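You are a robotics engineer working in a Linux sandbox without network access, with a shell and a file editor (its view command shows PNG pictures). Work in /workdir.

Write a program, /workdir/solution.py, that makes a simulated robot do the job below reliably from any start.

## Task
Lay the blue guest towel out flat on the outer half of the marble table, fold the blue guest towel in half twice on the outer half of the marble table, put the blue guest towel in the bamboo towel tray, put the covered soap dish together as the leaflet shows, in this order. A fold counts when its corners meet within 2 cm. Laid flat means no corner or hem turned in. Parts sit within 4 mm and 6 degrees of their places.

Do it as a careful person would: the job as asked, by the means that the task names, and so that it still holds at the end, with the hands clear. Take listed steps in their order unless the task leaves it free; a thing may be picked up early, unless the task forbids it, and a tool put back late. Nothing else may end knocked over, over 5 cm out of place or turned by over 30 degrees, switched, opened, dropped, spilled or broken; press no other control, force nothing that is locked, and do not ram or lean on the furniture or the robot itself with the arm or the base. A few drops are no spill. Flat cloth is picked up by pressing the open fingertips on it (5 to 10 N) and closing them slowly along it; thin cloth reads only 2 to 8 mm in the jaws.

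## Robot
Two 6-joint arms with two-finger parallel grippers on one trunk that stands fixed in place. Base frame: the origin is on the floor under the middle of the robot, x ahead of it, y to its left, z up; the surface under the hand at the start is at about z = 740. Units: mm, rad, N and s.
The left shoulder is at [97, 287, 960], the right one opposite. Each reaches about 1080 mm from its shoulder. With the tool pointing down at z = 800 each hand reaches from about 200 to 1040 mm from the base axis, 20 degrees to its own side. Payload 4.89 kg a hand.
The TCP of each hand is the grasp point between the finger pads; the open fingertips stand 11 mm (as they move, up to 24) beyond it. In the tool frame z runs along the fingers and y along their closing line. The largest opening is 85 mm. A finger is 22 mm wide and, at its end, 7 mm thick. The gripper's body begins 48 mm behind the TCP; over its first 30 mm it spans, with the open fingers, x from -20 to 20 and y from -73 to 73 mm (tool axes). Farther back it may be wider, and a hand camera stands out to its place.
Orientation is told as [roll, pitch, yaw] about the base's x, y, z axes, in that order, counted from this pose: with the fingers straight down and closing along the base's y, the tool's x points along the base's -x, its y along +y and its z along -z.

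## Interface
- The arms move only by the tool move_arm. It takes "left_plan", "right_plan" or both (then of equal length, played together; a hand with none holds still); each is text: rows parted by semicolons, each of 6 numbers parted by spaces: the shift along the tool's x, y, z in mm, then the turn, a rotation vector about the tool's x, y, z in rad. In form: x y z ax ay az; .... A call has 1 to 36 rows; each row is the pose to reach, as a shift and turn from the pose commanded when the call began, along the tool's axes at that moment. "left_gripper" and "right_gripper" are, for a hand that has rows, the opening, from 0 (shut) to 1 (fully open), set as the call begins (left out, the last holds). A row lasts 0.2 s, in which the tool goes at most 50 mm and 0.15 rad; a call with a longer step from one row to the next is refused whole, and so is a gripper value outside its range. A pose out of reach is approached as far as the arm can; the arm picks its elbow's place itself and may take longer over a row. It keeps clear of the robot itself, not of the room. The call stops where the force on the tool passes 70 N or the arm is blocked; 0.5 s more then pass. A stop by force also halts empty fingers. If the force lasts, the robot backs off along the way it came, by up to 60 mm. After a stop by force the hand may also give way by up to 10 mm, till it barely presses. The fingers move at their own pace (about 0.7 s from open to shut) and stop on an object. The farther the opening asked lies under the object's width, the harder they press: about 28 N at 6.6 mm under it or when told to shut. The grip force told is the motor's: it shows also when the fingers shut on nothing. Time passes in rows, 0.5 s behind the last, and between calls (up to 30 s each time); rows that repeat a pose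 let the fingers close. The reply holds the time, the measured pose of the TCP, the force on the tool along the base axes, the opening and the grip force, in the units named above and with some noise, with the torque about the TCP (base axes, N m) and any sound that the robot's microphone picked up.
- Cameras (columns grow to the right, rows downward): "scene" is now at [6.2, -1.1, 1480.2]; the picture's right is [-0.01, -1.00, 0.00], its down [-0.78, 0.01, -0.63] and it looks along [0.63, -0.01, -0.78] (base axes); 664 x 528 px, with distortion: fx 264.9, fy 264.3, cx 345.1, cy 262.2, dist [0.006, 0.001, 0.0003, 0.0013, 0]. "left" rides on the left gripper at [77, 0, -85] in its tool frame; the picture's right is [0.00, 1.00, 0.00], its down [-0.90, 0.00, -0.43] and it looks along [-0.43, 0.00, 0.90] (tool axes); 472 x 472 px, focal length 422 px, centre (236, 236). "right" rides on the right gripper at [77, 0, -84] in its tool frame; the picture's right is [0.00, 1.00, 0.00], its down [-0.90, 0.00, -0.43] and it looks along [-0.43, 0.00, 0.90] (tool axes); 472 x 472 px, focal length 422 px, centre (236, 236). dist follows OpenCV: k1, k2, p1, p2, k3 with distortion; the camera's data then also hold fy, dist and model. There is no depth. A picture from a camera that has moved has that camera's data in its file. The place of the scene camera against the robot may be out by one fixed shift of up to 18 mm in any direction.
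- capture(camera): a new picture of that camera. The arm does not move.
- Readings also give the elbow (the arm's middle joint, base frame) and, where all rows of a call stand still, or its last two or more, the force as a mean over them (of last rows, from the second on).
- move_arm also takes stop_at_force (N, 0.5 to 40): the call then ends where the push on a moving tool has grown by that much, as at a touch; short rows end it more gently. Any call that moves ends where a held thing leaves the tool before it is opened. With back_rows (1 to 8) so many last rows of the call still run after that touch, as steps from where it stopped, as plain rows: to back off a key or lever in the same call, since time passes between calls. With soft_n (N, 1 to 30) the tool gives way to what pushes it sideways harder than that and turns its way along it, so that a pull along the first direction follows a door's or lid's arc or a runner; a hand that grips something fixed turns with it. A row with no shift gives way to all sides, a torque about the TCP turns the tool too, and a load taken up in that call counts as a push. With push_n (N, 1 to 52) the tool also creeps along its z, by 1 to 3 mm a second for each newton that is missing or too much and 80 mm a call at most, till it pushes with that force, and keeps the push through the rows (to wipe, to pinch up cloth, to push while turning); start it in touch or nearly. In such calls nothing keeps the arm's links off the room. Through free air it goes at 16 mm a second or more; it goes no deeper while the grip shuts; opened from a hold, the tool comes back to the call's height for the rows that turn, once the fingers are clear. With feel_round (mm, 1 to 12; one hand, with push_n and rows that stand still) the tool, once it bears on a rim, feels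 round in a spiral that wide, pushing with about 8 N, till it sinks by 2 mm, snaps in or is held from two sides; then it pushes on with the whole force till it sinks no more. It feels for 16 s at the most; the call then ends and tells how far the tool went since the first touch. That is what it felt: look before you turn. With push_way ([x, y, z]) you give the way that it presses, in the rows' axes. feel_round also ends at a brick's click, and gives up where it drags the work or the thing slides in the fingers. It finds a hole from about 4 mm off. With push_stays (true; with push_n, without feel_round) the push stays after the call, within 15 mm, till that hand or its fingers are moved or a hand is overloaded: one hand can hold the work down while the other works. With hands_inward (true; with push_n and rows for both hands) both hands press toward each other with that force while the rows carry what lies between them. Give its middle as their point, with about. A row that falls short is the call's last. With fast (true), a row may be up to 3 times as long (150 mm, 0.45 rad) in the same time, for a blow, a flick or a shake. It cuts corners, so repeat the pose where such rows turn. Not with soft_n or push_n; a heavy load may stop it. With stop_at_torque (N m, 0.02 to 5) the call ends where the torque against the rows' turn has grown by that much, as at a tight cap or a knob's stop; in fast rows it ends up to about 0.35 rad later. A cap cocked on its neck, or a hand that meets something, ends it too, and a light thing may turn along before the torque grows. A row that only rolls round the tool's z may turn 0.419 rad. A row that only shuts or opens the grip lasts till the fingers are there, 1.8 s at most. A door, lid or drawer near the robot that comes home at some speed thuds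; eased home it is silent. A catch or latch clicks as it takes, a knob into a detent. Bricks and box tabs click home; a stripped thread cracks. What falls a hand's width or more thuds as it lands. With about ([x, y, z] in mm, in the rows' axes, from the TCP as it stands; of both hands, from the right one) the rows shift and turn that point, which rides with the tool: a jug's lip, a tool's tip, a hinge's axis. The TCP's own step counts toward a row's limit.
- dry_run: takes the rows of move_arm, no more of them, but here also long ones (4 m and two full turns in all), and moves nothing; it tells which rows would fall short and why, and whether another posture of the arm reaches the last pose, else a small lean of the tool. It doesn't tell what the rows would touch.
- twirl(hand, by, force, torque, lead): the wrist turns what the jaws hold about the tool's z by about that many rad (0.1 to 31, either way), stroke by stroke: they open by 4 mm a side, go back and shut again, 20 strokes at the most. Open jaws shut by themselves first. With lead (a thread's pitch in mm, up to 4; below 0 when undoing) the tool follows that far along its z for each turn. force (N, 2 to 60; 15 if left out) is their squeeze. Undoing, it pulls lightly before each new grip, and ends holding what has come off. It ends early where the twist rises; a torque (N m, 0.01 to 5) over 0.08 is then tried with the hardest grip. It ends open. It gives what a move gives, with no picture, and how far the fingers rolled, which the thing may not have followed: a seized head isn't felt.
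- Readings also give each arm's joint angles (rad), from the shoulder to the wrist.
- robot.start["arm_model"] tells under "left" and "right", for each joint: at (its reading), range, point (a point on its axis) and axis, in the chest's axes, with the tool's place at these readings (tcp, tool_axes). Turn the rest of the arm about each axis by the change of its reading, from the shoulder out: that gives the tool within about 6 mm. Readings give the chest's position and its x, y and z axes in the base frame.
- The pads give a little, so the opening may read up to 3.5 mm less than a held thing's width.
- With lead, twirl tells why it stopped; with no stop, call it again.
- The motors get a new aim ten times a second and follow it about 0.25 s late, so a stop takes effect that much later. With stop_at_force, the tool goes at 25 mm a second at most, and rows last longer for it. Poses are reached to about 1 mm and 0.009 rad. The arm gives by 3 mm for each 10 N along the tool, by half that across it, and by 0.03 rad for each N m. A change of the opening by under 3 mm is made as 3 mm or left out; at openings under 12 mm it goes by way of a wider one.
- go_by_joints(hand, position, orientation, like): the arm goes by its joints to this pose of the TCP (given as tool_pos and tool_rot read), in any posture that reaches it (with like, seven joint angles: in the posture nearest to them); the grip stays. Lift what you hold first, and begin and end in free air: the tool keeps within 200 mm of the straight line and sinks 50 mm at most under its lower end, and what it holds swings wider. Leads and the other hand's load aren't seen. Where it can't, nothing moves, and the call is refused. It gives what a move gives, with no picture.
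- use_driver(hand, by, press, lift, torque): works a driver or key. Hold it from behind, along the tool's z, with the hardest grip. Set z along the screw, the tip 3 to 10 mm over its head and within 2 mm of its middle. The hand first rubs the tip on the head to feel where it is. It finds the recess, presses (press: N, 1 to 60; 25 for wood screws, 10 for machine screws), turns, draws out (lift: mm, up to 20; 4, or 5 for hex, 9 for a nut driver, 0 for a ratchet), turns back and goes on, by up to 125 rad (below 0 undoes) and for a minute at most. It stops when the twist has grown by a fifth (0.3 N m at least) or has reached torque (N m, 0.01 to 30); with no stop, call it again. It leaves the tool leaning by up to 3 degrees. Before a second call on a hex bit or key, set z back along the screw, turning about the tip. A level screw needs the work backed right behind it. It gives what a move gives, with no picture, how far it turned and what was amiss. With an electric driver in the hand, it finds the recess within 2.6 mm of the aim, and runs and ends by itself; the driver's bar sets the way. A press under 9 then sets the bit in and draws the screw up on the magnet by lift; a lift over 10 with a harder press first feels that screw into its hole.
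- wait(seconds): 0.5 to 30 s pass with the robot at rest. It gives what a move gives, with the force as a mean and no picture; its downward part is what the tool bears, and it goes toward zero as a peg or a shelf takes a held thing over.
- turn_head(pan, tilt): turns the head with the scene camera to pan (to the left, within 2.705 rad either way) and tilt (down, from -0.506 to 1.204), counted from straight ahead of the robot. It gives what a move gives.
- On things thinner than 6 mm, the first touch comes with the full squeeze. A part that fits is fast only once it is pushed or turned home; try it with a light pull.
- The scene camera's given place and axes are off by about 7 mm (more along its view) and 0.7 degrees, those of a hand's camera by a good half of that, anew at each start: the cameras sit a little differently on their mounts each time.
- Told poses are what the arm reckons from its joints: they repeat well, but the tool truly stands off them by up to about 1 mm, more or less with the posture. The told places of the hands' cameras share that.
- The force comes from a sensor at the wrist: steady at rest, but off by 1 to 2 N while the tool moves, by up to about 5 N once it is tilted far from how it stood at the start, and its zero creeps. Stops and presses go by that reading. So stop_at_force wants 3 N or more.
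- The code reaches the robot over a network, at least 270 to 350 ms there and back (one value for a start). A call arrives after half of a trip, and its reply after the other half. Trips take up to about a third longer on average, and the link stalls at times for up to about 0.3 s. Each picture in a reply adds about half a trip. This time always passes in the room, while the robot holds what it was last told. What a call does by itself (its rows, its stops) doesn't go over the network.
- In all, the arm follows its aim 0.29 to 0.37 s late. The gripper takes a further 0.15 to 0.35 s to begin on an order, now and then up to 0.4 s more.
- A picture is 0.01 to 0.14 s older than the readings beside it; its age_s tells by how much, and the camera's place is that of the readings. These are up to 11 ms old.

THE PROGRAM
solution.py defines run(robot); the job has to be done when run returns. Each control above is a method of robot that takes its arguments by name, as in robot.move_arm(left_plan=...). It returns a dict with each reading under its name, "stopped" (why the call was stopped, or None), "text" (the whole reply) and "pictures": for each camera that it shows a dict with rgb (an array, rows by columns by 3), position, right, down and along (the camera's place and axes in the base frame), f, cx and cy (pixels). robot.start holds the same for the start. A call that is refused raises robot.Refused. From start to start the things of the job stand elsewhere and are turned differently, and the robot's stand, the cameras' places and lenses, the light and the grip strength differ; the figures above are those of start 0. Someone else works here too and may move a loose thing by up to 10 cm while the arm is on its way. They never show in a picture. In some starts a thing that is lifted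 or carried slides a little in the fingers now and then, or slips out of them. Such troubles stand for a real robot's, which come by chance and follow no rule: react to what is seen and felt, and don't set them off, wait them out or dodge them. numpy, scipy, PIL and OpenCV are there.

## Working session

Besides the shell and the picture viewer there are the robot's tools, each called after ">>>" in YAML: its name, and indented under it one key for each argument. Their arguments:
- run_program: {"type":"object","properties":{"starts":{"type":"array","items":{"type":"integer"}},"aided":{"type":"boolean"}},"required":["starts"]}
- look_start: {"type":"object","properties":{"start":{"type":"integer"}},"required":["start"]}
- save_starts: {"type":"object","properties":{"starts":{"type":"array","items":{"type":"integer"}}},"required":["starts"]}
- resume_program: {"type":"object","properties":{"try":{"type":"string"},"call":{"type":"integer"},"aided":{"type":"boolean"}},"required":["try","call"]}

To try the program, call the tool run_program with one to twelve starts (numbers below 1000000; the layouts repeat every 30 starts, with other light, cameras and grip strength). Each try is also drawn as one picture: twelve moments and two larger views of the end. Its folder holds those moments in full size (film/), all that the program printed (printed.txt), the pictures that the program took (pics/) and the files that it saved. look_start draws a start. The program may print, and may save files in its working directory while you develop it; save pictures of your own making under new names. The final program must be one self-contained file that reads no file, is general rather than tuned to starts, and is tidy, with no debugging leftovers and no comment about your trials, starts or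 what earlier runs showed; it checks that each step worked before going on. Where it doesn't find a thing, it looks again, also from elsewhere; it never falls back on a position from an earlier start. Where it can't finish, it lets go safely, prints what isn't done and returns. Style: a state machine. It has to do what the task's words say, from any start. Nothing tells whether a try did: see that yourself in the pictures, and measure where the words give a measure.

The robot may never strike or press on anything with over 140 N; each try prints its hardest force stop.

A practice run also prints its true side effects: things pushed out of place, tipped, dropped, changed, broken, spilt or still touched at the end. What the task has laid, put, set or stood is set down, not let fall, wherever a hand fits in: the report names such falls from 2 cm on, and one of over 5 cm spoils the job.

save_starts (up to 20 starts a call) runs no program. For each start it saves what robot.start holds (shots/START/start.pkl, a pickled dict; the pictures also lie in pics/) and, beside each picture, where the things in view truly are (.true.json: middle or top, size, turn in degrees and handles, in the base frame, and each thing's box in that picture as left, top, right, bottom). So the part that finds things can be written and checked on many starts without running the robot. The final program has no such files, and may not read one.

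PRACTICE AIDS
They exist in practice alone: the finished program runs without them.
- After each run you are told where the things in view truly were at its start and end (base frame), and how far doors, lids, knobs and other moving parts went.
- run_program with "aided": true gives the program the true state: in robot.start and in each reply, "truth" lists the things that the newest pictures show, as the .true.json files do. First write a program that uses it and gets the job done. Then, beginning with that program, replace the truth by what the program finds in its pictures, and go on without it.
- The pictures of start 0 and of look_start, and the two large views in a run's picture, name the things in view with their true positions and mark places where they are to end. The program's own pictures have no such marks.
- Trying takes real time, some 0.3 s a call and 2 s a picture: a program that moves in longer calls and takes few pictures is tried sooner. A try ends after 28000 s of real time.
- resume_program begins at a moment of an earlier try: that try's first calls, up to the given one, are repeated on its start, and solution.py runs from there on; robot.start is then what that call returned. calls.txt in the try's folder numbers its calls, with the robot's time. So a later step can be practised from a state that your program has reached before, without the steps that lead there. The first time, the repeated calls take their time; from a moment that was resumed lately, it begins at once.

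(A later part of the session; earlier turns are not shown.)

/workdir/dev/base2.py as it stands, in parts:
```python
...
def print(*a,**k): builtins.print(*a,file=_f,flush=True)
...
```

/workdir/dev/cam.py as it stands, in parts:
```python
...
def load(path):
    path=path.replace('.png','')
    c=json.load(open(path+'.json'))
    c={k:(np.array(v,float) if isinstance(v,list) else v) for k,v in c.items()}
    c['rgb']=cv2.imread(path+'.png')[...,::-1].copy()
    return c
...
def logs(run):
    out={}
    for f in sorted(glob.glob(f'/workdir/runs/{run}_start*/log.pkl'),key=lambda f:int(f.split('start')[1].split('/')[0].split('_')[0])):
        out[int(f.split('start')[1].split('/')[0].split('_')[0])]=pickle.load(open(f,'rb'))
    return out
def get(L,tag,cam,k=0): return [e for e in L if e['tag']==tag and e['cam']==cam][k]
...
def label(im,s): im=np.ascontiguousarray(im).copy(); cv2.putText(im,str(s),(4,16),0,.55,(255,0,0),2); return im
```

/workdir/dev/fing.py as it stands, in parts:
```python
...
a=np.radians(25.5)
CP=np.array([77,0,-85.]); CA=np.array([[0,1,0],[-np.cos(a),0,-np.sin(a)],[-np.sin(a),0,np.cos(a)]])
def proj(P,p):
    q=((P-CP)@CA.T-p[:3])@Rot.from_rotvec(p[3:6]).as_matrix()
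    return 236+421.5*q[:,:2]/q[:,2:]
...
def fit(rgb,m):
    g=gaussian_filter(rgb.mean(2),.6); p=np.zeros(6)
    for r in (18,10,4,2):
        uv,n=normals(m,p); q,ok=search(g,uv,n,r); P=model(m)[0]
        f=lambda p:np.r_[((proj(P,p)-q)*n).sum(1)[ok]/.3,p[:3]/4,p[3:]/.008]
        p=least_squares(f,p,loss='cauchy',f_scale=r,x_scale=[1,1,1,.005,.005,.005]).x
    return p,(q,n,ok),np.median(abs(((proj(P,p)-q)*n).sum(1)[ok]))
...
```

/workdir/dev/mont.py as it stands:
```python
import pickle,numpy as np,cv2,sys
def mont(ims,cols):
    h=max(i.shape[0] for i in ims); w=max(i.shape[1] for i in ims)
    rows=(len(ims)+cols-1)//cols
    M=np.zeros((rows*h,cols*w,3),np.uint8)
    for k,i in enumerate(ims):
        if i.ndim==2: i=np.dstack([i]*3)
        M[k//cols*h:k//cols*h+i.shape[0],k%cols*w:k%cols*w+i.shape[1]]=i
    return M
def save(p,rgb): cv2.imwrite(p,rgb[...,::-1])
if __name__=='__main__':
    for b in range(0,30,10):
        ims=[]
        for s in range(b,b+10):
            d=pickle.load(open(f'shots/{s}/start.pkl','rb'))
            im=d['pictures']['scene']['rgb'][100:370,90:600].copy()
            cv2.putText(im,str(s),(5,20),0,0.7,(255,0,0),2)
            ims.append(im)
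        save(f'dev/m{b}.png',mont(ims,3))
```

```bash
cd /workdir; cat dev/cam.py; cat dev/fing.py; cat dev/mock.py
```

```text
import json,cv2,numpy as np,pickle
def load(path):
    path=path.replace('.png','')
    c=json.load(open(path+'.json'))
    c={k:(np.array(v,float) if isinstance(v,list) else v) for k,v in c.items()}
    c['rgb']=cv2.imread(path+'.png')[...,::-1].copy()
    return c
def project(c,P):
    d=np.asarray(P,float)-c['position']
    z=d@c['along']; x=d@c['right']/z; y=d@c['down']/z
    if c.get('dist') is not None:
        k1,k2,p1,p2,k3=c['dist']; r=x*x+y*y; s=1+k1*r+k2*r*r+k3*r**3
        x,y=x*s+2*p1*x*y+p2*(r+2*x*x),y*s+p1*(r+2*y*y)+2*p2*x*y
    return np.stack([c['cx']+c['f']*x,c['cy']+c.get('fy',c['f'])*y],-1)
def ortho(c,x0,x1,y0,y1,z,res=1.):
    X,Y=np.meshgrid(np.arange(x1,x0,-res),np.arange(y1,y0,-res),indexing='ij')
    uv=project(c,np.stack([X,Y,np.full_like(X,z)],-1)).astype(np.float32)
    return cv2.remap(c['rgb'],uv[...,0]-.5,uv[...,1]-.5,cv2.INTER_LINEAR)
import glob,sys
sys.path.insert(0,'/workdir/dev')
from mont import mont,save
def logs(run):
    out={}
    for f in sorted(glob.glob(f'/workdir/runs/{run}_start*/log.pkl'),key=lambda f:int(f.split('start')[1].split('/')[0].split('_')[0])):
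        out[int(f.split('start')[1].split('/')[0].split('_')[0])]=pickle.load(open(f,'rb'))
    return out
def get(L,tag,cam,k=0): return [e for e in L if e['tag']==tag and e['cam']==cam][k]
def thing(e,name): return [t for t in e['truth'] if t['name']==name]
def label(im,s): im=np.ascontiguousarray(im).copy(); cv2.putText(im,str(s),(4,16),0,.55,(255,0,0),2); return im
import sys; sys.path.insert(0,'/workdir/dev')
from cam import *
from scipy.spatial.transform import Rotation as Rot
from scipy.optimize import least_squares
from scipy.ndimage import map_coordinates,gaussian_filter
np.set_printoptions(precision=2,suppress=True,linewidth=200)
a=np.radians(25.5)
CP=np.array([77,0,-85.]); CA=np.array([[0,1,0],[-np.cos(a),0,-np.sin(a)],[-np.sin(a),0,np.cos(a)]])
def proj(P,p):
    q=((P-CP)@CA.T-p[:3])@Rot.from_rotvec(p[3:6]).as_matrix()
    return 236+421.5*q[:,:2]/q[:,2:]
def model(m):
    yin,xf,xn,zt,th,tilt,xe=m
    segs=[]
    for s in (-1,1):
        def Y(y,z): return s*(y+tilt*(z-zt))
        segs+=[((xe,s*(yin+1.8),zt),(xe,s*(yin+th-2),zt),6),((5,s*yin,zt),(-6,s*yin,zt),14),((-xf,Y(yin,zt-5),zt-5),(-xf,Y(yin,zt-26),zt-26),24),((xn,Y(yin+th,zt-2.5),zt-2.5),(xn,Y(yin+th,zt-7),zt-7),5)]
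    P=[];T=[]
    for A,B,n in segs:
        A,B=np.array(A),np.array(B); P+=list(A+(B-A)*np.linspace(0,1,n)[:,None]); T+=[(B-A)/np.linalg.norm(B-A)]*n
    return np.array(P),np.array(T)
def normals(m,p):
    P,T=model(m); uv=proj(P,p); t=proj(P+T,p)-uv; n=t[:,::-1]*[1,-1]; n/=np.linalg.norm(n,axis=1)[:,None]
    c=proj(np.c_[0*P[:,0],np.sign(P[:,1])*46,0*P[:,0]-5],p); n*=np.sign(((uv-c)*n).sum(1))[:,None]
    return uv,n
def search(g,uv,n,r):
    s=np.arange(-r-1,r+1.01,.5); q=uv[:,None]+n[:,None]*s[None,:,None]-.5
    v=map_coordinates(g,[q[...,1],q[...,0]],order=1,mode='nearest'); d=v[:,3:-1]-v[:,1:-3]; s=s[2:-2]
    k=np.clip(d.argmax(1),1,len(s)-2); i=np.arange(len(k)); a,b,c=d[i,k-1],d[i,k],d[i,k+1]
    off=s[k]+.5*np.clip(.5*(a-c)/np.minimum(a-2*b+c,-1e-6),-1,1)
    return uv+n*off[:,None],(b>8)&(uv>1).all(1)&(uv<470).all(1)
def fit(rgb,m):
    g=gaussian_filter(rgb.mean(2),.6); p=np.zeros(6)
    for r in (18,10,4,2):
        uv,n=normals(m,p); q,ok=search(g,uv,n,r); P=model(m)[0]
        f=lambda p:np.r_[((proj(P,p)-q)*n).sum(1)[ok]/.3,p[:3]/4,p[3:]/.008]
        p=least_squares(f,p,loss='cauchy',f_scale=r,x_scale=[1,1,1,.005,.005,.005]).x
    return p,(q,n,ok),np.median(abs(((proj(P,p)-q)*n).sum(1)[ok]))
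if __name__=='__main__':
    ims=[]
    for s in range(30):
        d=pickle.load(open(f'/workdir/shots/{s}/start.pkl','rb'))
        ims+=[d['pictures'][h]['rgb'] for h in ('left','right')]
    m=np.array([42.5,11,11,11,7,0,10.])
    for it in range(4):
        F=[fit(im,m) for im in ims]; Ps=np.array([f[0] for f in F]); good=[i for i,f in enumerate(F) if f[2]<np.percentile([f[2] for f in F],85)]
        print('mean',Ps[good].mean(0)*[1,1,1,57.3,57.3,57.3],'sd',Ps[good].std(0)*[1,1,1,57.3,57.3,57.3],'res',np.median([f[2] for f in F]))
        def f(x):
            P=model(x[:7])[0]; ps=x[7:].reshape(-1,6); r=[]
            for i,p in zip(good,ps):
                q,n,ok=F[i][1]; r.append(((proj(P,p)-q)*n).sum(1)*ok/.3); r.append(p/[2.5,2.5,2.5,.005,.005,.005])
            return np.concatenate(r)
        from scipy.sparse import lil_matrix
        k=len(model(m)[0])+6; S=lil_matrix((k*len(good),7+6*len(good)))
        S[:,:7]=1
        for j in range(len(good)): S[j*k:(j+1)*k,7+6*j:13+6*j]=1
        x=least_squares(f,np.r_[m,Ps[good].ravel()],loss='soft_l1',jac_sparsity=S,x_scale=np.r_[1,1,1,1,1,.02,1,[1,1,1,.005,.005,.005]*len(good)],max_nfev=40).x; m=x[:7]; print(np.round(m,3).tolist())
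    print(np.c_[Ps*[1,1,1,57.3,57.3,57.3],[f[2] for f in F]][:16])
    D=logs('007')
    for s in (1,25,8):
        for e in D[s]:
            if e['cam']=='left': p,_,r=fit(e['pic']['rgb'],m); print(s,e['tag'][:10].ljust(10),p*[1,1,1,57.3,57.3,57.3],round(r,2))
"""Kinematics-only stand-in used to smoke-test the program's flow."""
import pickle,json,numpy as np,runpy,sys,os
from scipy.spatial.transform import Rotation as Rot
R0=np.diag([-1.,1.,-1.])
class Refused(Exception): pass
class Mock:
    Refused=Refused
    def __init__(s,n):
        s.start=pickle.load(open(f'/workdir/shots/{n}/start.pkl','rb'))
        s.start['truth']=json.load(open(f'/workdir/shots/{n}/pics/000_scene.true.json'))['things']
        s.o={k:v for k,v in s.start.items() if k not in('pictures','arm_model')}
        s.P={h:(np.array(s.o[h+'_tool_pos']),Rot.from_euler('xyz',s.o[h+'_tool_rot']).as_matrix()@R0) for h in('left','right')}
    def move_arm(s,**a):
        n=[]
        for h in s.P:
            if h+'_plan' in a:
                rows=np.array([[float(v) for v in r.split()] for r in a[h+'_plan'].split(';')]); n.append(len(rows))
                assert 1<=len(rows)<=36
                k=3 if a.get('fast') else 1
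                q=np.vstack([np.zeros(6),rows])
                assert np.linalg.norm(np.diff(q[:,:3],axis=0),axis=1).max()<=50*k,'step'
                r=Rot.from_rotvec(q[:,3:]); assert (r[:-1].inv()*r[1:]).magnitude().max()<=.15*k+1e-6,'turn'
                p,R=s.P[h]; s.P[h]=(p+R@rows[-1,:3],R@r[-1].as_matrix())
                s.o[h+'_tool_pos']=list(s.P[h][0].round(1)); s.o[h+'_tool_rot']=list(Rot.from_matrix(s.P[h][1]@R0).as_euler('xyz'))
                if h+'_gripper' in a:
                    assert 0<=a[h+'_gripper']<=1; s.o[h+'_width']=max(4,85*a[h+'_gripper'])
        assert len(set(n))==1
        s.o['t']+=.2*n[0]+1.0
        return dict(s.o,pictures={})
    def dry_run(s,**a): return dict(text='dry',stopped=None)
    def wait(s,seconds): return dict(s.o,pictures={})
    def capture(s,camera):
        s.o['t']+=.35
        return dict(text='taken',stopped=None,truth=s.start['truth'],pictures={camera:s.start['pictures'][camera]})
if __name__=='__main__':
    os.makedirs('/tmp/mock',exist_ok=True); os.chdir('/tmp/mock')
    m=Mock(int(sys.argv[1])); runpy.run_path('/workdir/solution.py')['run'](m); print('sim time',m.o['t'])
```

```bash
cd /workdir; cat dev/mont.py; python3 - <<'E'
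import sys; sys.path.insert(0,'dev')
from cam import *
D=logs('007')
for e in D[1]: print(e['tag'],e['cam'],np.round(e['pic']['position']),e['width'])
print([k for k in D[1][0]['pic']])
for t in D[1][0]['truth']: print(t)
E
```

```text
import pickle,numpy as np,cv2,sys
def mont(ims,cols):
    h=max(i.shape[0] for i in ims); w=max(i.shape[1] for i in ims)
    rows=(len(ims)+cols-1)//cols
    M=np.zeros((rows*h,cols*w,3),np.uint8)
    for k,i in enumerate(ims):
        if i.ndim==2: i=np.dstack([i]*3)
        M[k//cols*h:k//cols*h+i.shape[0],k%cols*w:k%cols*w+i.shape[1]]=i
    return M
def save(p,rgb): cv2.imwrite(p,rgb[...,::-1])
if __name__=='__main__':
    for b in range(0,30,10):
        ims=[]
        for s in range(b,b+10):
            d=pickle.load(open(f'shots/{s}/start.pkl','rb'))
            im=d['pictures']['scene']['rgb'][100:370,90:600].copy()
            cv2.putText(im,str(s),(5,20),0,0.7,(255,0,0),2)
            ims.append(im)
        save(f'dev/m{b}.png',mont(ims,3))
over left [ 456.  370. 1335.] 85.2
over right [ 455.  -52. 1335.] 85.2
over scene [   6.   17. 1482.] None
hover left [676. 313. 965.] 85.2
hover right [504. 120. 964.] 85.2
top left [ 564.  505. 1198.] 85.2
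top right [ 543.  119. 1118.] 85.2
china soap dish left [593. 505. 945.] 85.2
tray right [ 530. -201. 1148.] 85.2
bamboo drain grid left [499. 650. 945.] 85.2
lavender guest soap left [462. 550. 944.] 85.2
lavender guest soap left [501. 459. 945.] 85.2
china soap dish cover left [706. 505. 984.] 85.2
['position', 'right', 'down', 'along', 'f', 'cx', 'cy', 'age_s', 'rgb']
{'name': 'blue guest towel', 'centre': [704.0, 136.0, 760.0], 'corners': [[574.0, 87.0, 779.0], [785.0, 35.0, 744.0], [751.0, 292.0, 747.0], [650.0, 247.0, 754.0]], 'top_z': 810.0, 'own_corners': [[785.0, 35.0, 744.0], [682.0, 96.0, 743.0], [574.0, 87.0, 779.0], [751.0, 292.0, 747.0]], 'lies_open': 0.32}
{'name': 'outer half of the marble table', 'top': [663.0, 150.0, 740.0], 'size': [1270.0, 420.0], 'yaw': 90.0}
{'name': 'tray', 'top': [595.0, -162.0, 746.0], 'size': [288.0, 208.0], 'yaw': -98.0}
{'name': 'bamboo drain grid', 'centre': [553.0, 595.0, 755.0], 'size': [100.0, 56.0, 22.0], 'yaw': 134.0, 'tilt': 5, 'foot_top_z': [740.0, 771.0]}
{'name': 'lavender guest soap', 'centre': [493.0, 479.0, 759.0], 'size': [46.0, 34.0, 22.0], 'yaw': -157.0, 'tilt': 0, 'foot_top_z': [748.0, 770.0]}
{'name': 'lavender guest soap', 'centre': [578.0, 455.0, 759.0], 'size': [46.0, 34.0, 22.0], 'yaw': -93.0, 'tilt': 0, 'foot_top_z': [748.0, 770.0]}
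{'name': 'china soap dish cover', 'centre': [783.0, 505.0, 787.0], 'size': [123.0, 79.0, 78.0], 'yaw': -90.0, 'tilt': 0, 'foot_top_z': [748.0, 826.0]}
```

View /workdir/start0/pics/000_scene.png

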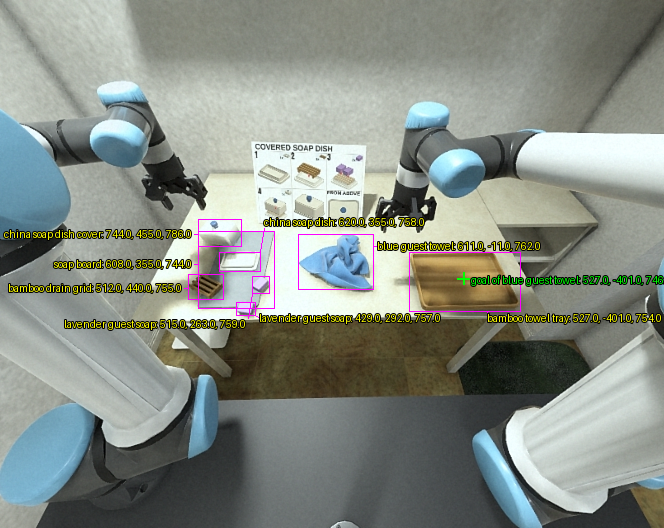

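```bash
cd /workdir; python3 - <<'E'
import sys; sys.path.insert(0,'dev')
from cam import *
D=logs('007')
ims=[]
for s in (1,25,8):
    for tag,cam in (('over','left'),('over','right'),('top','left'),('tray','right')):
        ims.append(label(get(D[s],tag,cam)['pic']['rgb'],f'{s} {tag} {cam}'))
save('dev/a.png',mont(ims,4))
ims=[]
for s in (1,25,8):
    for tag in ('china soap dish','bamboo drain grid','lavender guest soap','china soap dish cover'):
        ims.append(label(get(D[s],tag,'left')['pic']['rgb'],f'{s} {tag}'))
save('dev/b.png',mont(ims,4))
E
```

```text
(no output)
```

View /workdir/dev/a.png

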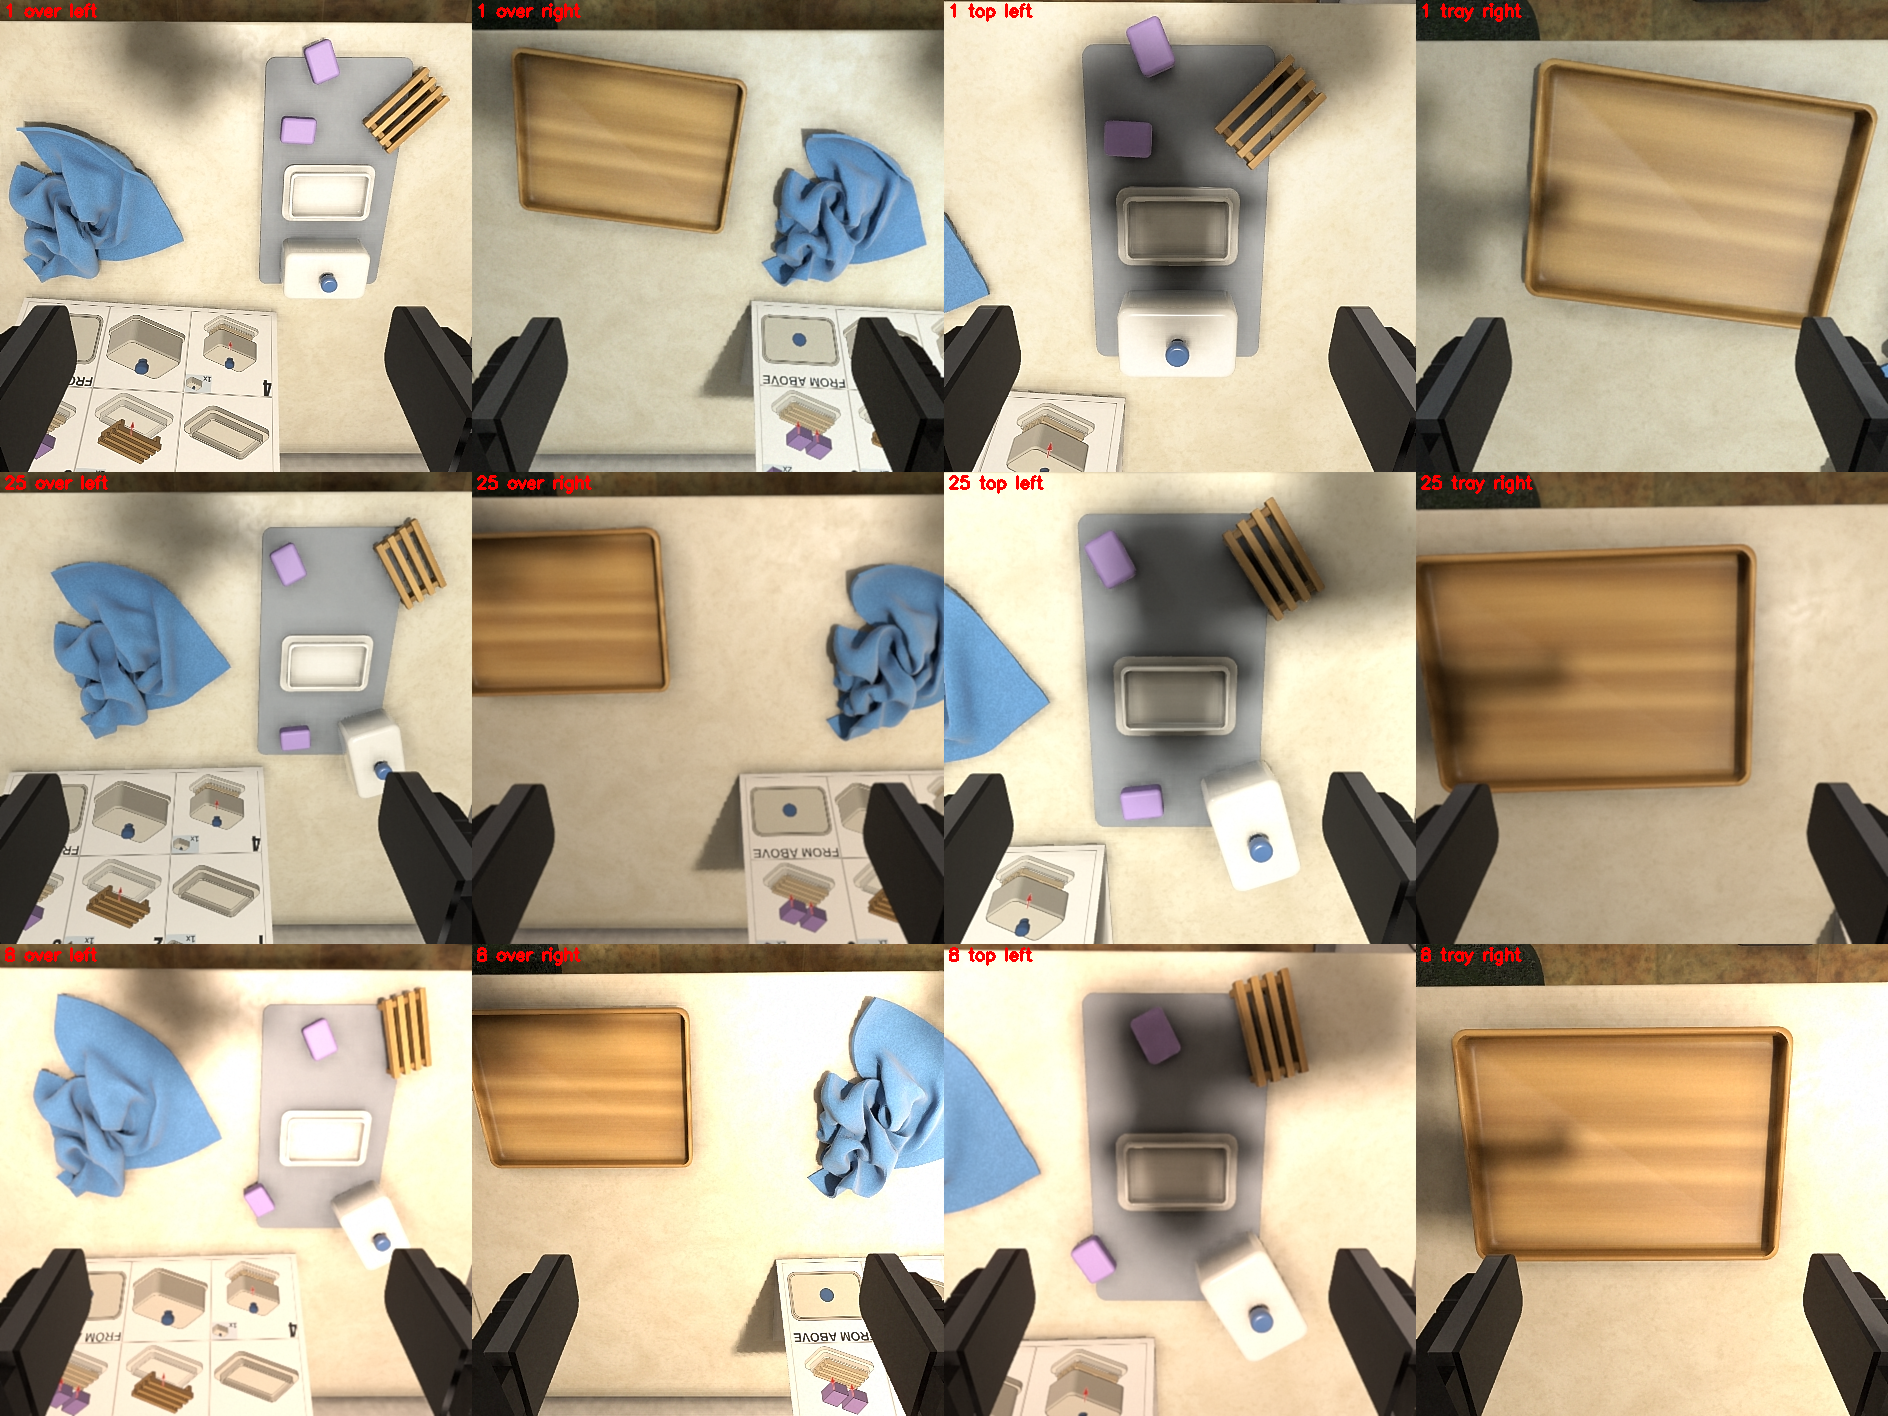

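View /workdir/dev/b.png

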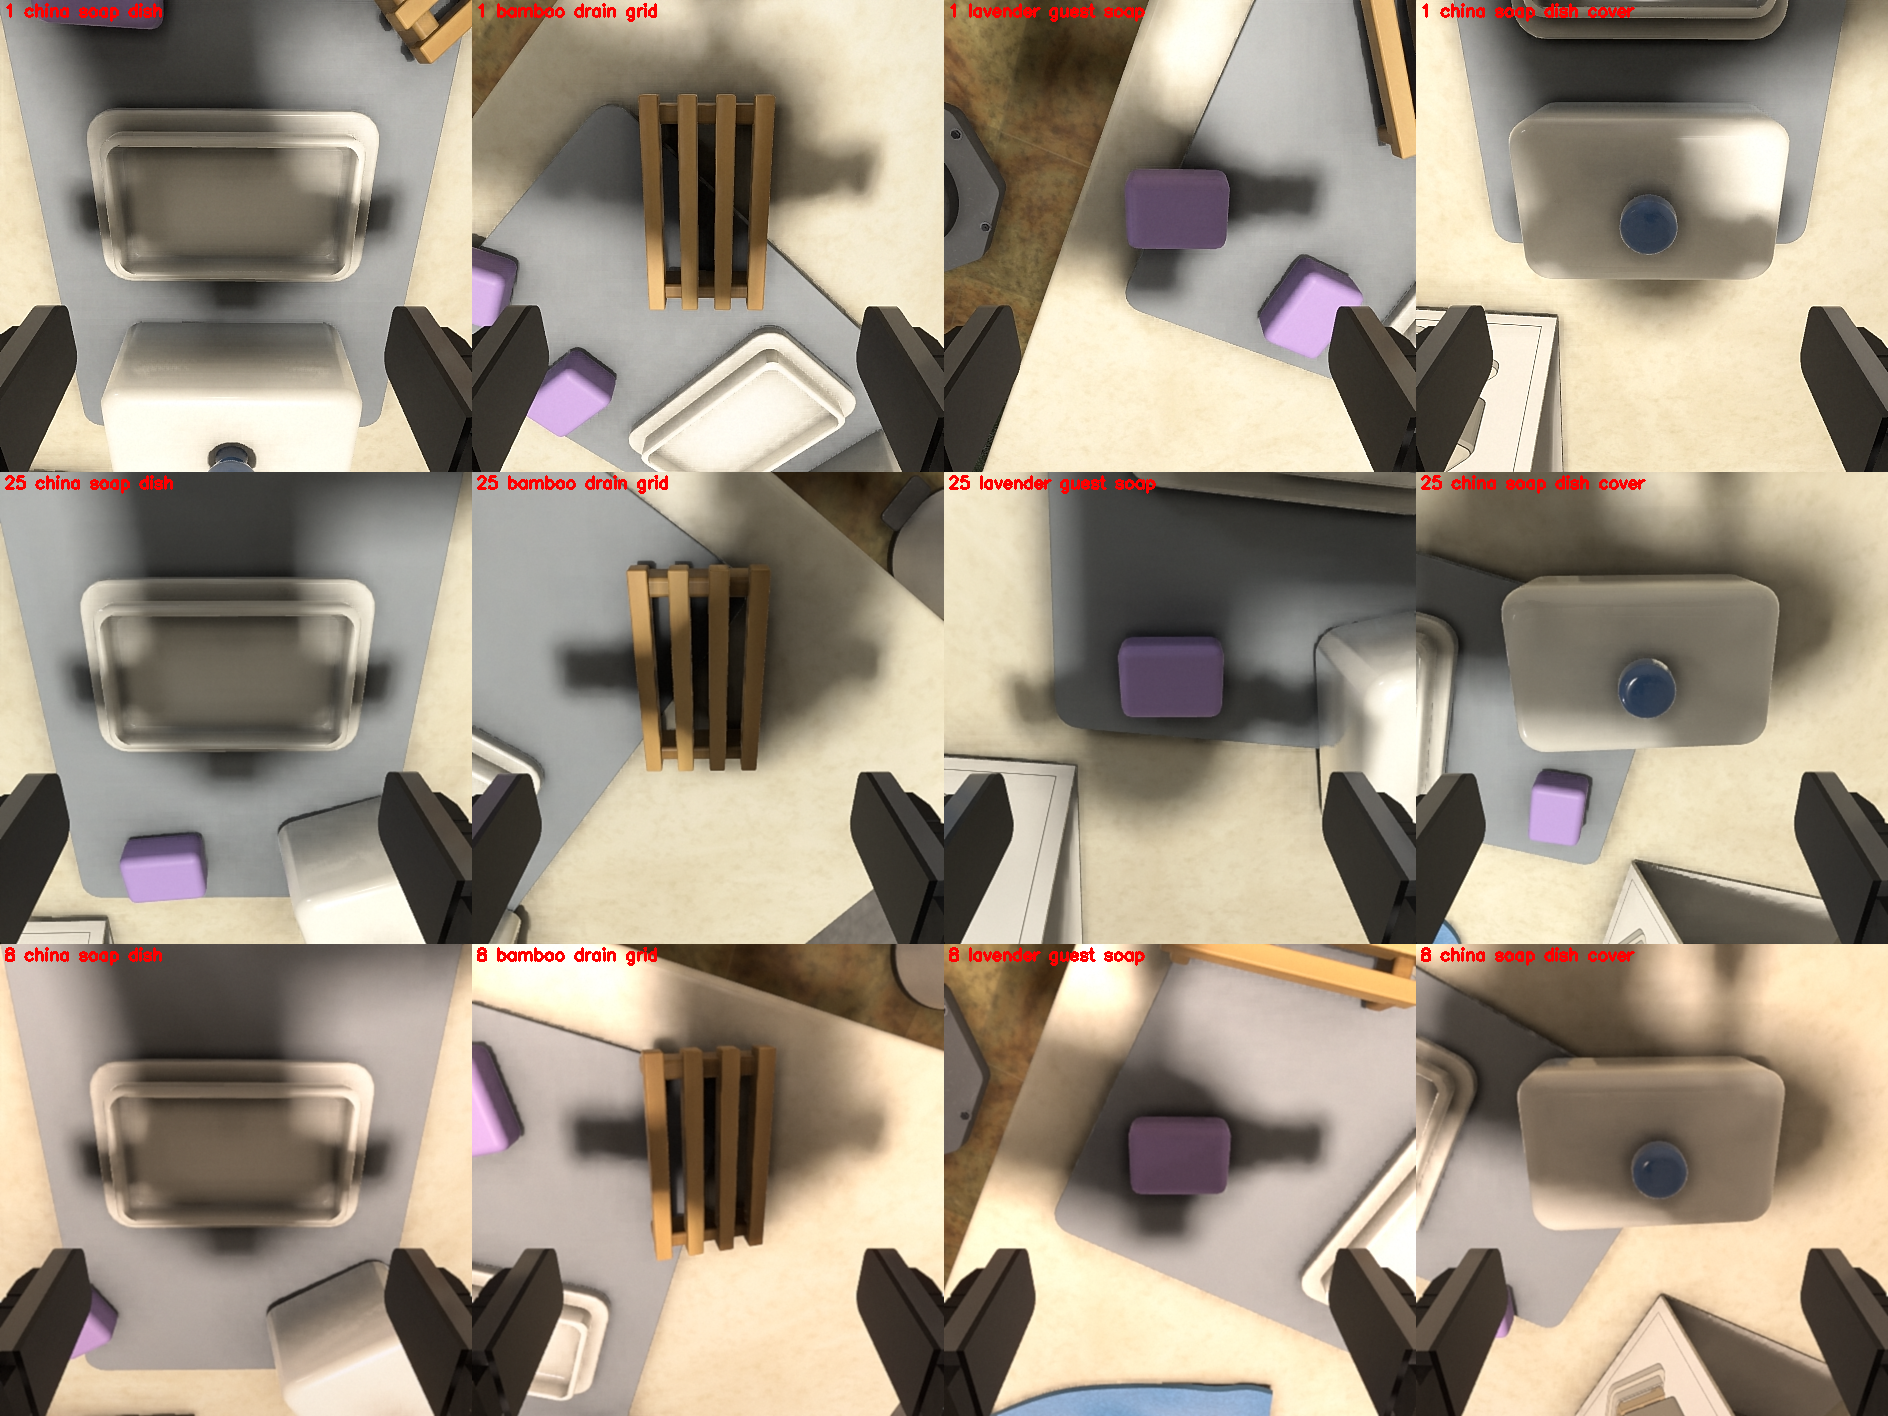

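```bash
cd /workdir; cat > dev/fing3.py <<'E'
import sys; sys.path.insert(0,'/workdir/dev')
from fing import *
ims=[]
for s in range(30):
    d=pickle.load(open(f'/workdir/shots/{s}/start.pkl','rb'))
    ims+=[d['pictures'][h]['rgb'] for h in ('left','right')]
d=pickle.load(open(f'/workdir/shots/0/start.pkl','rb'))
R0=np.diag([-1.,1.,-1.])
for s in (0,1,2,3):
  d=pickle.load(open(f'/workdir/shots/{s}/start.pkl','rb'))
  for h in ('left','right'):
    p=d['pictures'][h]; R=Rot.from_euler('xyz',d[h+'_tool_rot']).as_matrix()@R0
    print(R.T@(np.array(p['position'])-d[h+'_tool_pos']),np.degrees(np.arcsin(R.T@p['along'])),p['f'],p['cx'],p['cy'])
# aligned mean picture of the fingers
D=logs('007')
im=get(D[8],'tray','right')['pic']['rgb']; im2=get(D[1],'top','left')['pic']['rgb']
g=lambda i:(255*(i/255.)**.5).astype(np.uint8)
save('/workdir/dev/a.png',mont([cv2.resize(g(i)[280:472,a:a+150],None,fx=3,fy=3,interpolation=cv2.INTER_CUBIC) for i in (im,im2) for a in (0,322)],4))
E
python3 dev/fing3.py
```

```text
[ 77.17   0.05 -84.85] [-25.52   0.01  64.48] 421.5 236.0 236.0
[ 77.   -0.8 -84.4] [-25.51   0.04  64.49] 421.5 236.0 236.0
[ 77.18  -0.15 -84.62] [-25.58  -0.07  64.42] 421.5 236.0 236.0
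[ 77.   -1.3 -84.5] [-25.62  -0.05  64.38] 421.5 236.0 236.0
[ 77.4   -0.02 -84.7 ] [-25.45  -0.02  64.54] 421.5 236.0 236.0
[ 77.23  -0.6  -84.55] [-25.49  -0.03  64.52] 421.5 236.0 236.0
[ 76.6   0.4 -85.1] [-25.49  -0.05  64.5 ] 421.5 236.0 236.0
[ 77.    0.9 -84.8] [-25.47  -0.11  64.54] 421.5 236.0 236.0
```

View /workdir/dev/a.png

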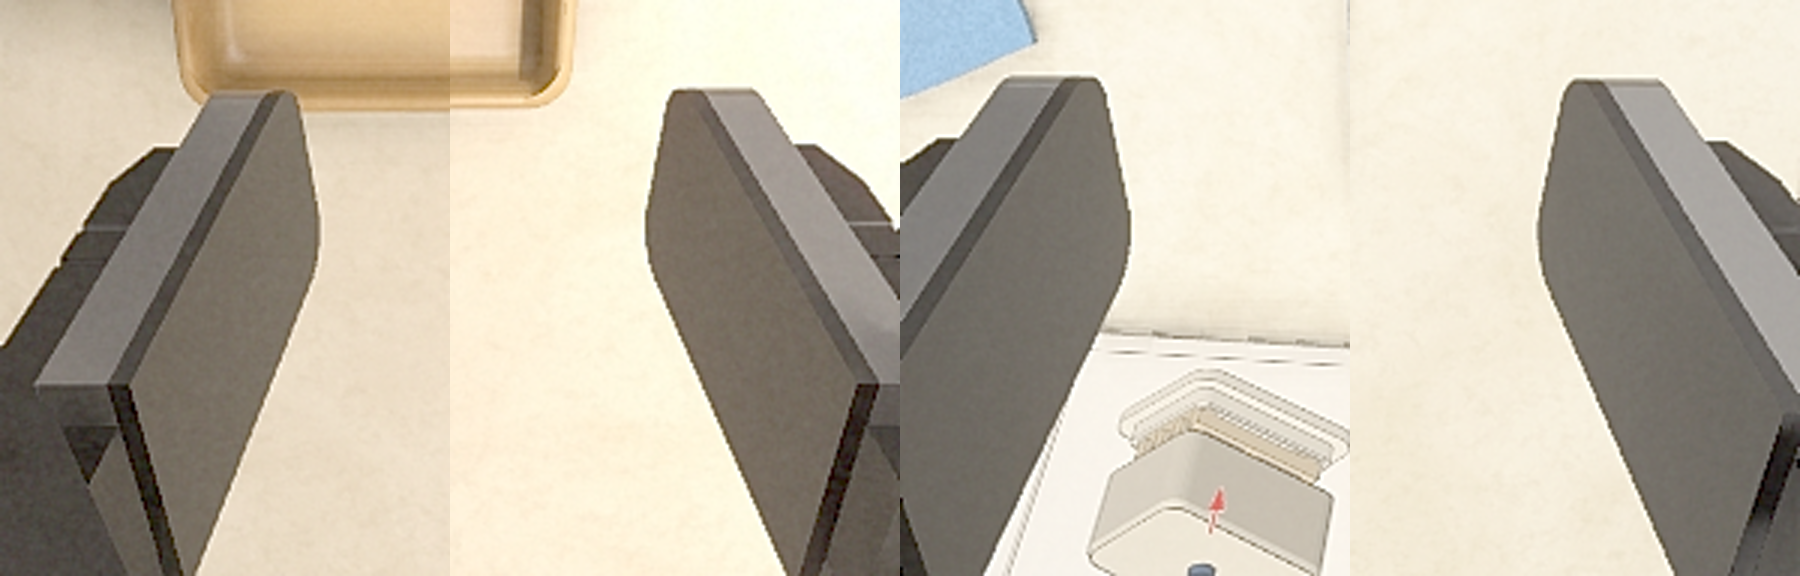

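```bash
cd /workdir; cat > dev/fing4.py <<'E'
import sys; sys.path.insert(0,'/workdir/dev')
import fing
from fing import *
from scipy.sparse import lil_matrix
CP[:]=[77,0,-84.8]
def model(m):
    zt,ze,th,tilt,yin=m
    segs=[]
    for s in (-1,1):
        def Y(y,z): return s*(y+tilt*(z-11))
        segs+=[((10.2,s*(yin+1.5),ze),(10.2,s*(yin+th-1.5),ze),8),((4,s*yin,zt),(-5,s*yin,zt),12),((-11,Y(yin,3),3),(-11,Y(yin,-18),-18),24),((11,Y(yin+th,4),4),(11,Y(yin+th,1),1),5)]
    P=[];T=[]
    for A,B,n in segs:
        A,B=np.array(A),np.array(B); P+=list(A+(B-A)*np.linspace(0,1,n)[:,None]); T+=[(B-A)/np.linalg.norm(B-A)]*n
    return np.array(P),np.array(T)
fing.model=model
if __name__=='__main__':
    ims=[]
    for s in range(30):
        d=pickle.load(open(f'/workdir/shots/{s}/start.pkl','rb'))
        ims+=[d['pictures'][h]['rgb'] for h in ('left','right')]
    m=np.array([11,8.8,7.5,0,42.6])
    for it in range(4):
        F=[fit(im,m) for im in ims]; Ps=np.array([f[0] for f in F]); good=[i for i,f in enumerate(F) if f[2]<np.percentile([f[2] for f in F],85)]
        print('mean',Ps[good].mean(0)*[1,1,1,57.3,57.3,57.3],'sd',Ps[good].std(0)*[1,1,1,57.3,57.3,57.3],'res',np.median([f[2] for f in F]))
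        def f(x):
            P=model(x[:5])[0]; ps=x[5:].reshape(-1,6); r=[]
            for i,p in zip(good,ps):
                q,n,ok=F[i][1]; r.append(((proj(P,p)-q)*n).sum(1)*ok/.3); r.append(p/[2.5,2.5,2.5,.005,.005,.005])
            return np.concatenate(r+[[(x[4]-42.6)*1000]])
        k=len(model(m)[0])+6; S=lil_matrix((k*len(good)+1,5+6*len(good)))
        S[:,:5]=1
        for j in range(len(good)): S[j*k:(j+1)*k,5+6*j:11+6*j]=1
        x=least_squares(f,np.r_[m,Ps[good].ravel()],loss='soft_l1',jac_sparsity=S,x_scale=np.r_[1,1,1,.02,1,[1,1,1,.005,.005,.005]*len(good)],max_nfev=40).x; m=x[:5]; print(np.round(m,3).tolist())
    print(np.c_[Ps*[1,1,1,57.3,57.3,57.3],[f[2] for f in F]][:12])
    D=logs('007')
    for s in (1,25,8):
        for e in D[s]:
            if e['cam']=='left':
                p,_,r=fit(e['pic']['rgb'],m); P,R=e['pose']; print(s,e['tag'][:10].ljust(10),p*[1,1,1,57.3,57.3,57.3],round(r,2),R.T@(e['pic']['position']-P))
E
python3 dev/fing4.py
```

```text
mean [ 0.01  0.79 -0.45  0.47 -0.03 -0.02] sd [1.98 2.   4.41 0.31 0.31 0.54] res 0.12228123118353379
[10.699, 8.214, 6.69, 0.0, 42.6]
mean [ 0.3   0.7  -0.94  0.32 -0.05  0.02] sd [2.05 1.95 4.31 0.3  0.28 0.46] res 0.12037634776462242
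[10.676, 8.18, 6.351, 0.001, 42.6]
mean [ 0.21  0.34 -0.7   0.01 -0.03  0.  ] sd [2.12 2.08 4.44 0.34 0.26 0.26] res 0.08927470752504407
[11.444, 8.911, 6.347, 0.001, 42.6]
mean [ 0.07 -0.    0.1   0.04 -0.04 -0.01] sd [2.15 2.06 4.57 0.32 0.25 0.26] res 0.08908075550386318
[11.359, 8.847, 6.355, 0.001, 42.6]
[[ 0.51  2.12 -0.55  0.17 -0.07 -0.09  0.1 ]
 [ 2.28  0.93  0.92  0.48 -0.06  0.05  0.08]
 [ 1.02  1.32  6.57 -0.48  0.14 -0.18  0.14]
 [-1.09 -2.61 -3.91  0.02  0.25 -0.04  0.09]
 [ 0.81 -3.92  0.45  0.76 -0.34 -0.35  0.1 ]
 [-0.81 -0.69  8.89  0.48 -0.41 -0.4   0.1 ]
 [ 1.55  2.8  -4.98  0.31 -0.12  0.1   0.07]
 [-2.16  1.36 -0.02 -0.67  0.27 -0.05  0.11]
 [-1.97 -3.84 -1.84 -0.44 -0.07  0.13  0.08]
 [ 2.87  1.57 -0.63  0.46  0.11 -0.11  0.1 ]
 [ 0.47  0.48 -4.63  0.98 -0.28 -0.13  0.14]
 [-1.69 -3.26  0.35 -0.13  0.19  0.12  0.07]]
1 over       [ 1.03  1.29  6.51 -0.52  0.14 -0.18] 0.11 [ 76.97   0.29 -84.75]
1 hover      [-5.23  4.62  2.21  0.22  1.54 -3.41] 0.23 [ 77.3   -0.35 -84.75]
1 top        [ 1.12  1.41  6.48 -0.45  0.1  -0.16] 0.12 [ 76.73   0.03 -85.03]
1 china soap [ 1.1   1.32  6.46 -0.5   0.12 -0.17] 0.08 [ 77.45   0.15 -84.87]
1 bamboo dra [ 1.06  1.23  6.49 -0.55  0.13 -0.19] 0.11 [ 76.54  -1.45 -85.05]
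1 lavender g [-5.83 -7.48  9.28 -5.32  3.12 -0.72] 0.2 [ 77.27  -0.56 -84.67]
1 lavender g [ 3.57  2.28  5.   -0.39 -0.45  1.08] 0.11 [ 77.47   0.51 -85.16]
1 china soap [-27.62 -23.88  23.62 -16.61  12.48  -4.15] 0.21 [ 77.94   0.08 -84.39]
25 over       [ 7.68  9.87 -1.35  3.7  -2.68  0.6 ] 0.3 [ 76.73   1.07 -85.25]
25 hover      [ 1.99  0.68  7.19 -1.45  0.7   0.41] 0.1 [ 76.81   0.82 -84.54]
25 top        [ 4.79 -9.47  9.61 -6.21 -0.09  2.66] 0.51 [ 76.68   0.6  -85.3 ]
25 china soap [ 2.78  2.5   6.83 -0.52  0.36  0.39] 0.09 [ 76.87   0.55 -84.45]
25 bamboo dra [-17.32 -26.05  18.91 -16.06   9.51  -0.31] 0.22 [ 77.04   0.2  -84.75]
25 lavender g [ 3.75  2.7  -0.   -0.02 -1.1   0.18] 0.26 [ 76.42   1.44 -84.41]
25 lavender g [ 3.61  3.87  6.63  0.19 -0.02  0.4 ] 0.18 [ 76.94   0.37 -85.3 ]
25 china soap [ 3.23  2.78  7.13 -0.42  0.18  0.38] 0.11 [ 77.36  -0.34 -84.63]
8 over       [-2.09  1.99  0.34  0.19  0.62 -0.07] 0.15 [ 75.73   0.35 -85.05]
8 hover      [-2.1   2.18  0.27  0.28  0.62 -0.09] 0.1 [ 76.55  -0.16 -84.7 ]
8 top        [-1.93  1.88  0.43  0.11  0.54 -0.06] 0.12 [ 76.37   0.11 -85.3 ]
8 china soap [-2.19  2.3   0.2   0.32  0.66 -0.1 ] 0.13 [ 76.37  -0.05 -84.75]
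8 bamboo dra [-1.96  2.24  0.26  0.29  0.55 -0.08] 0.12 [ 76.08  -0.43 -85.15]
8 lavender g [-2.11  2.42  0.22  0.4   0.63 -0.07] 0.13 [ 77.06   0.31 -84.79]
8 lavender g [-2.13  1.81  0.43  0.07  0.62 -0.1 ] 0.11 [ 76.62   0.23 -84.75]
8 china soap [-1.76  1.65  0.39 -0.01  0.46 -0.08] 0.11 [ 76.67   0.32 -85.35]
```

```bash
cd /workdir; ls runs/003_start0/pics | grep png | tr '\n' ' '; python3 - <<'E'
import sys; sys.path.insert(0,'dev')
from cam import *
import glob
fs=sorted(glob.glob('runs/003_start0/pics/*.png'))
ims=[label(cv2.resize(cv2.imread(f)[...,::-1],(300,300),interpolation=cv2.INTER_AREA),f.split('/')[-1][:-4]) for f in fs if 'scene' not in f]
save('dev/a.png',mont(ims[:24],6))
E
```

```text
000_left.png 000_right.png 000_scene.png 002_scene.png 004_right.png 007_right.png 009_right.png 012_right.png 014_right.png 018_left.png 020_left.png 023_left.png 025_left.png 028_left.png 030_left.png 033_left.png 
```

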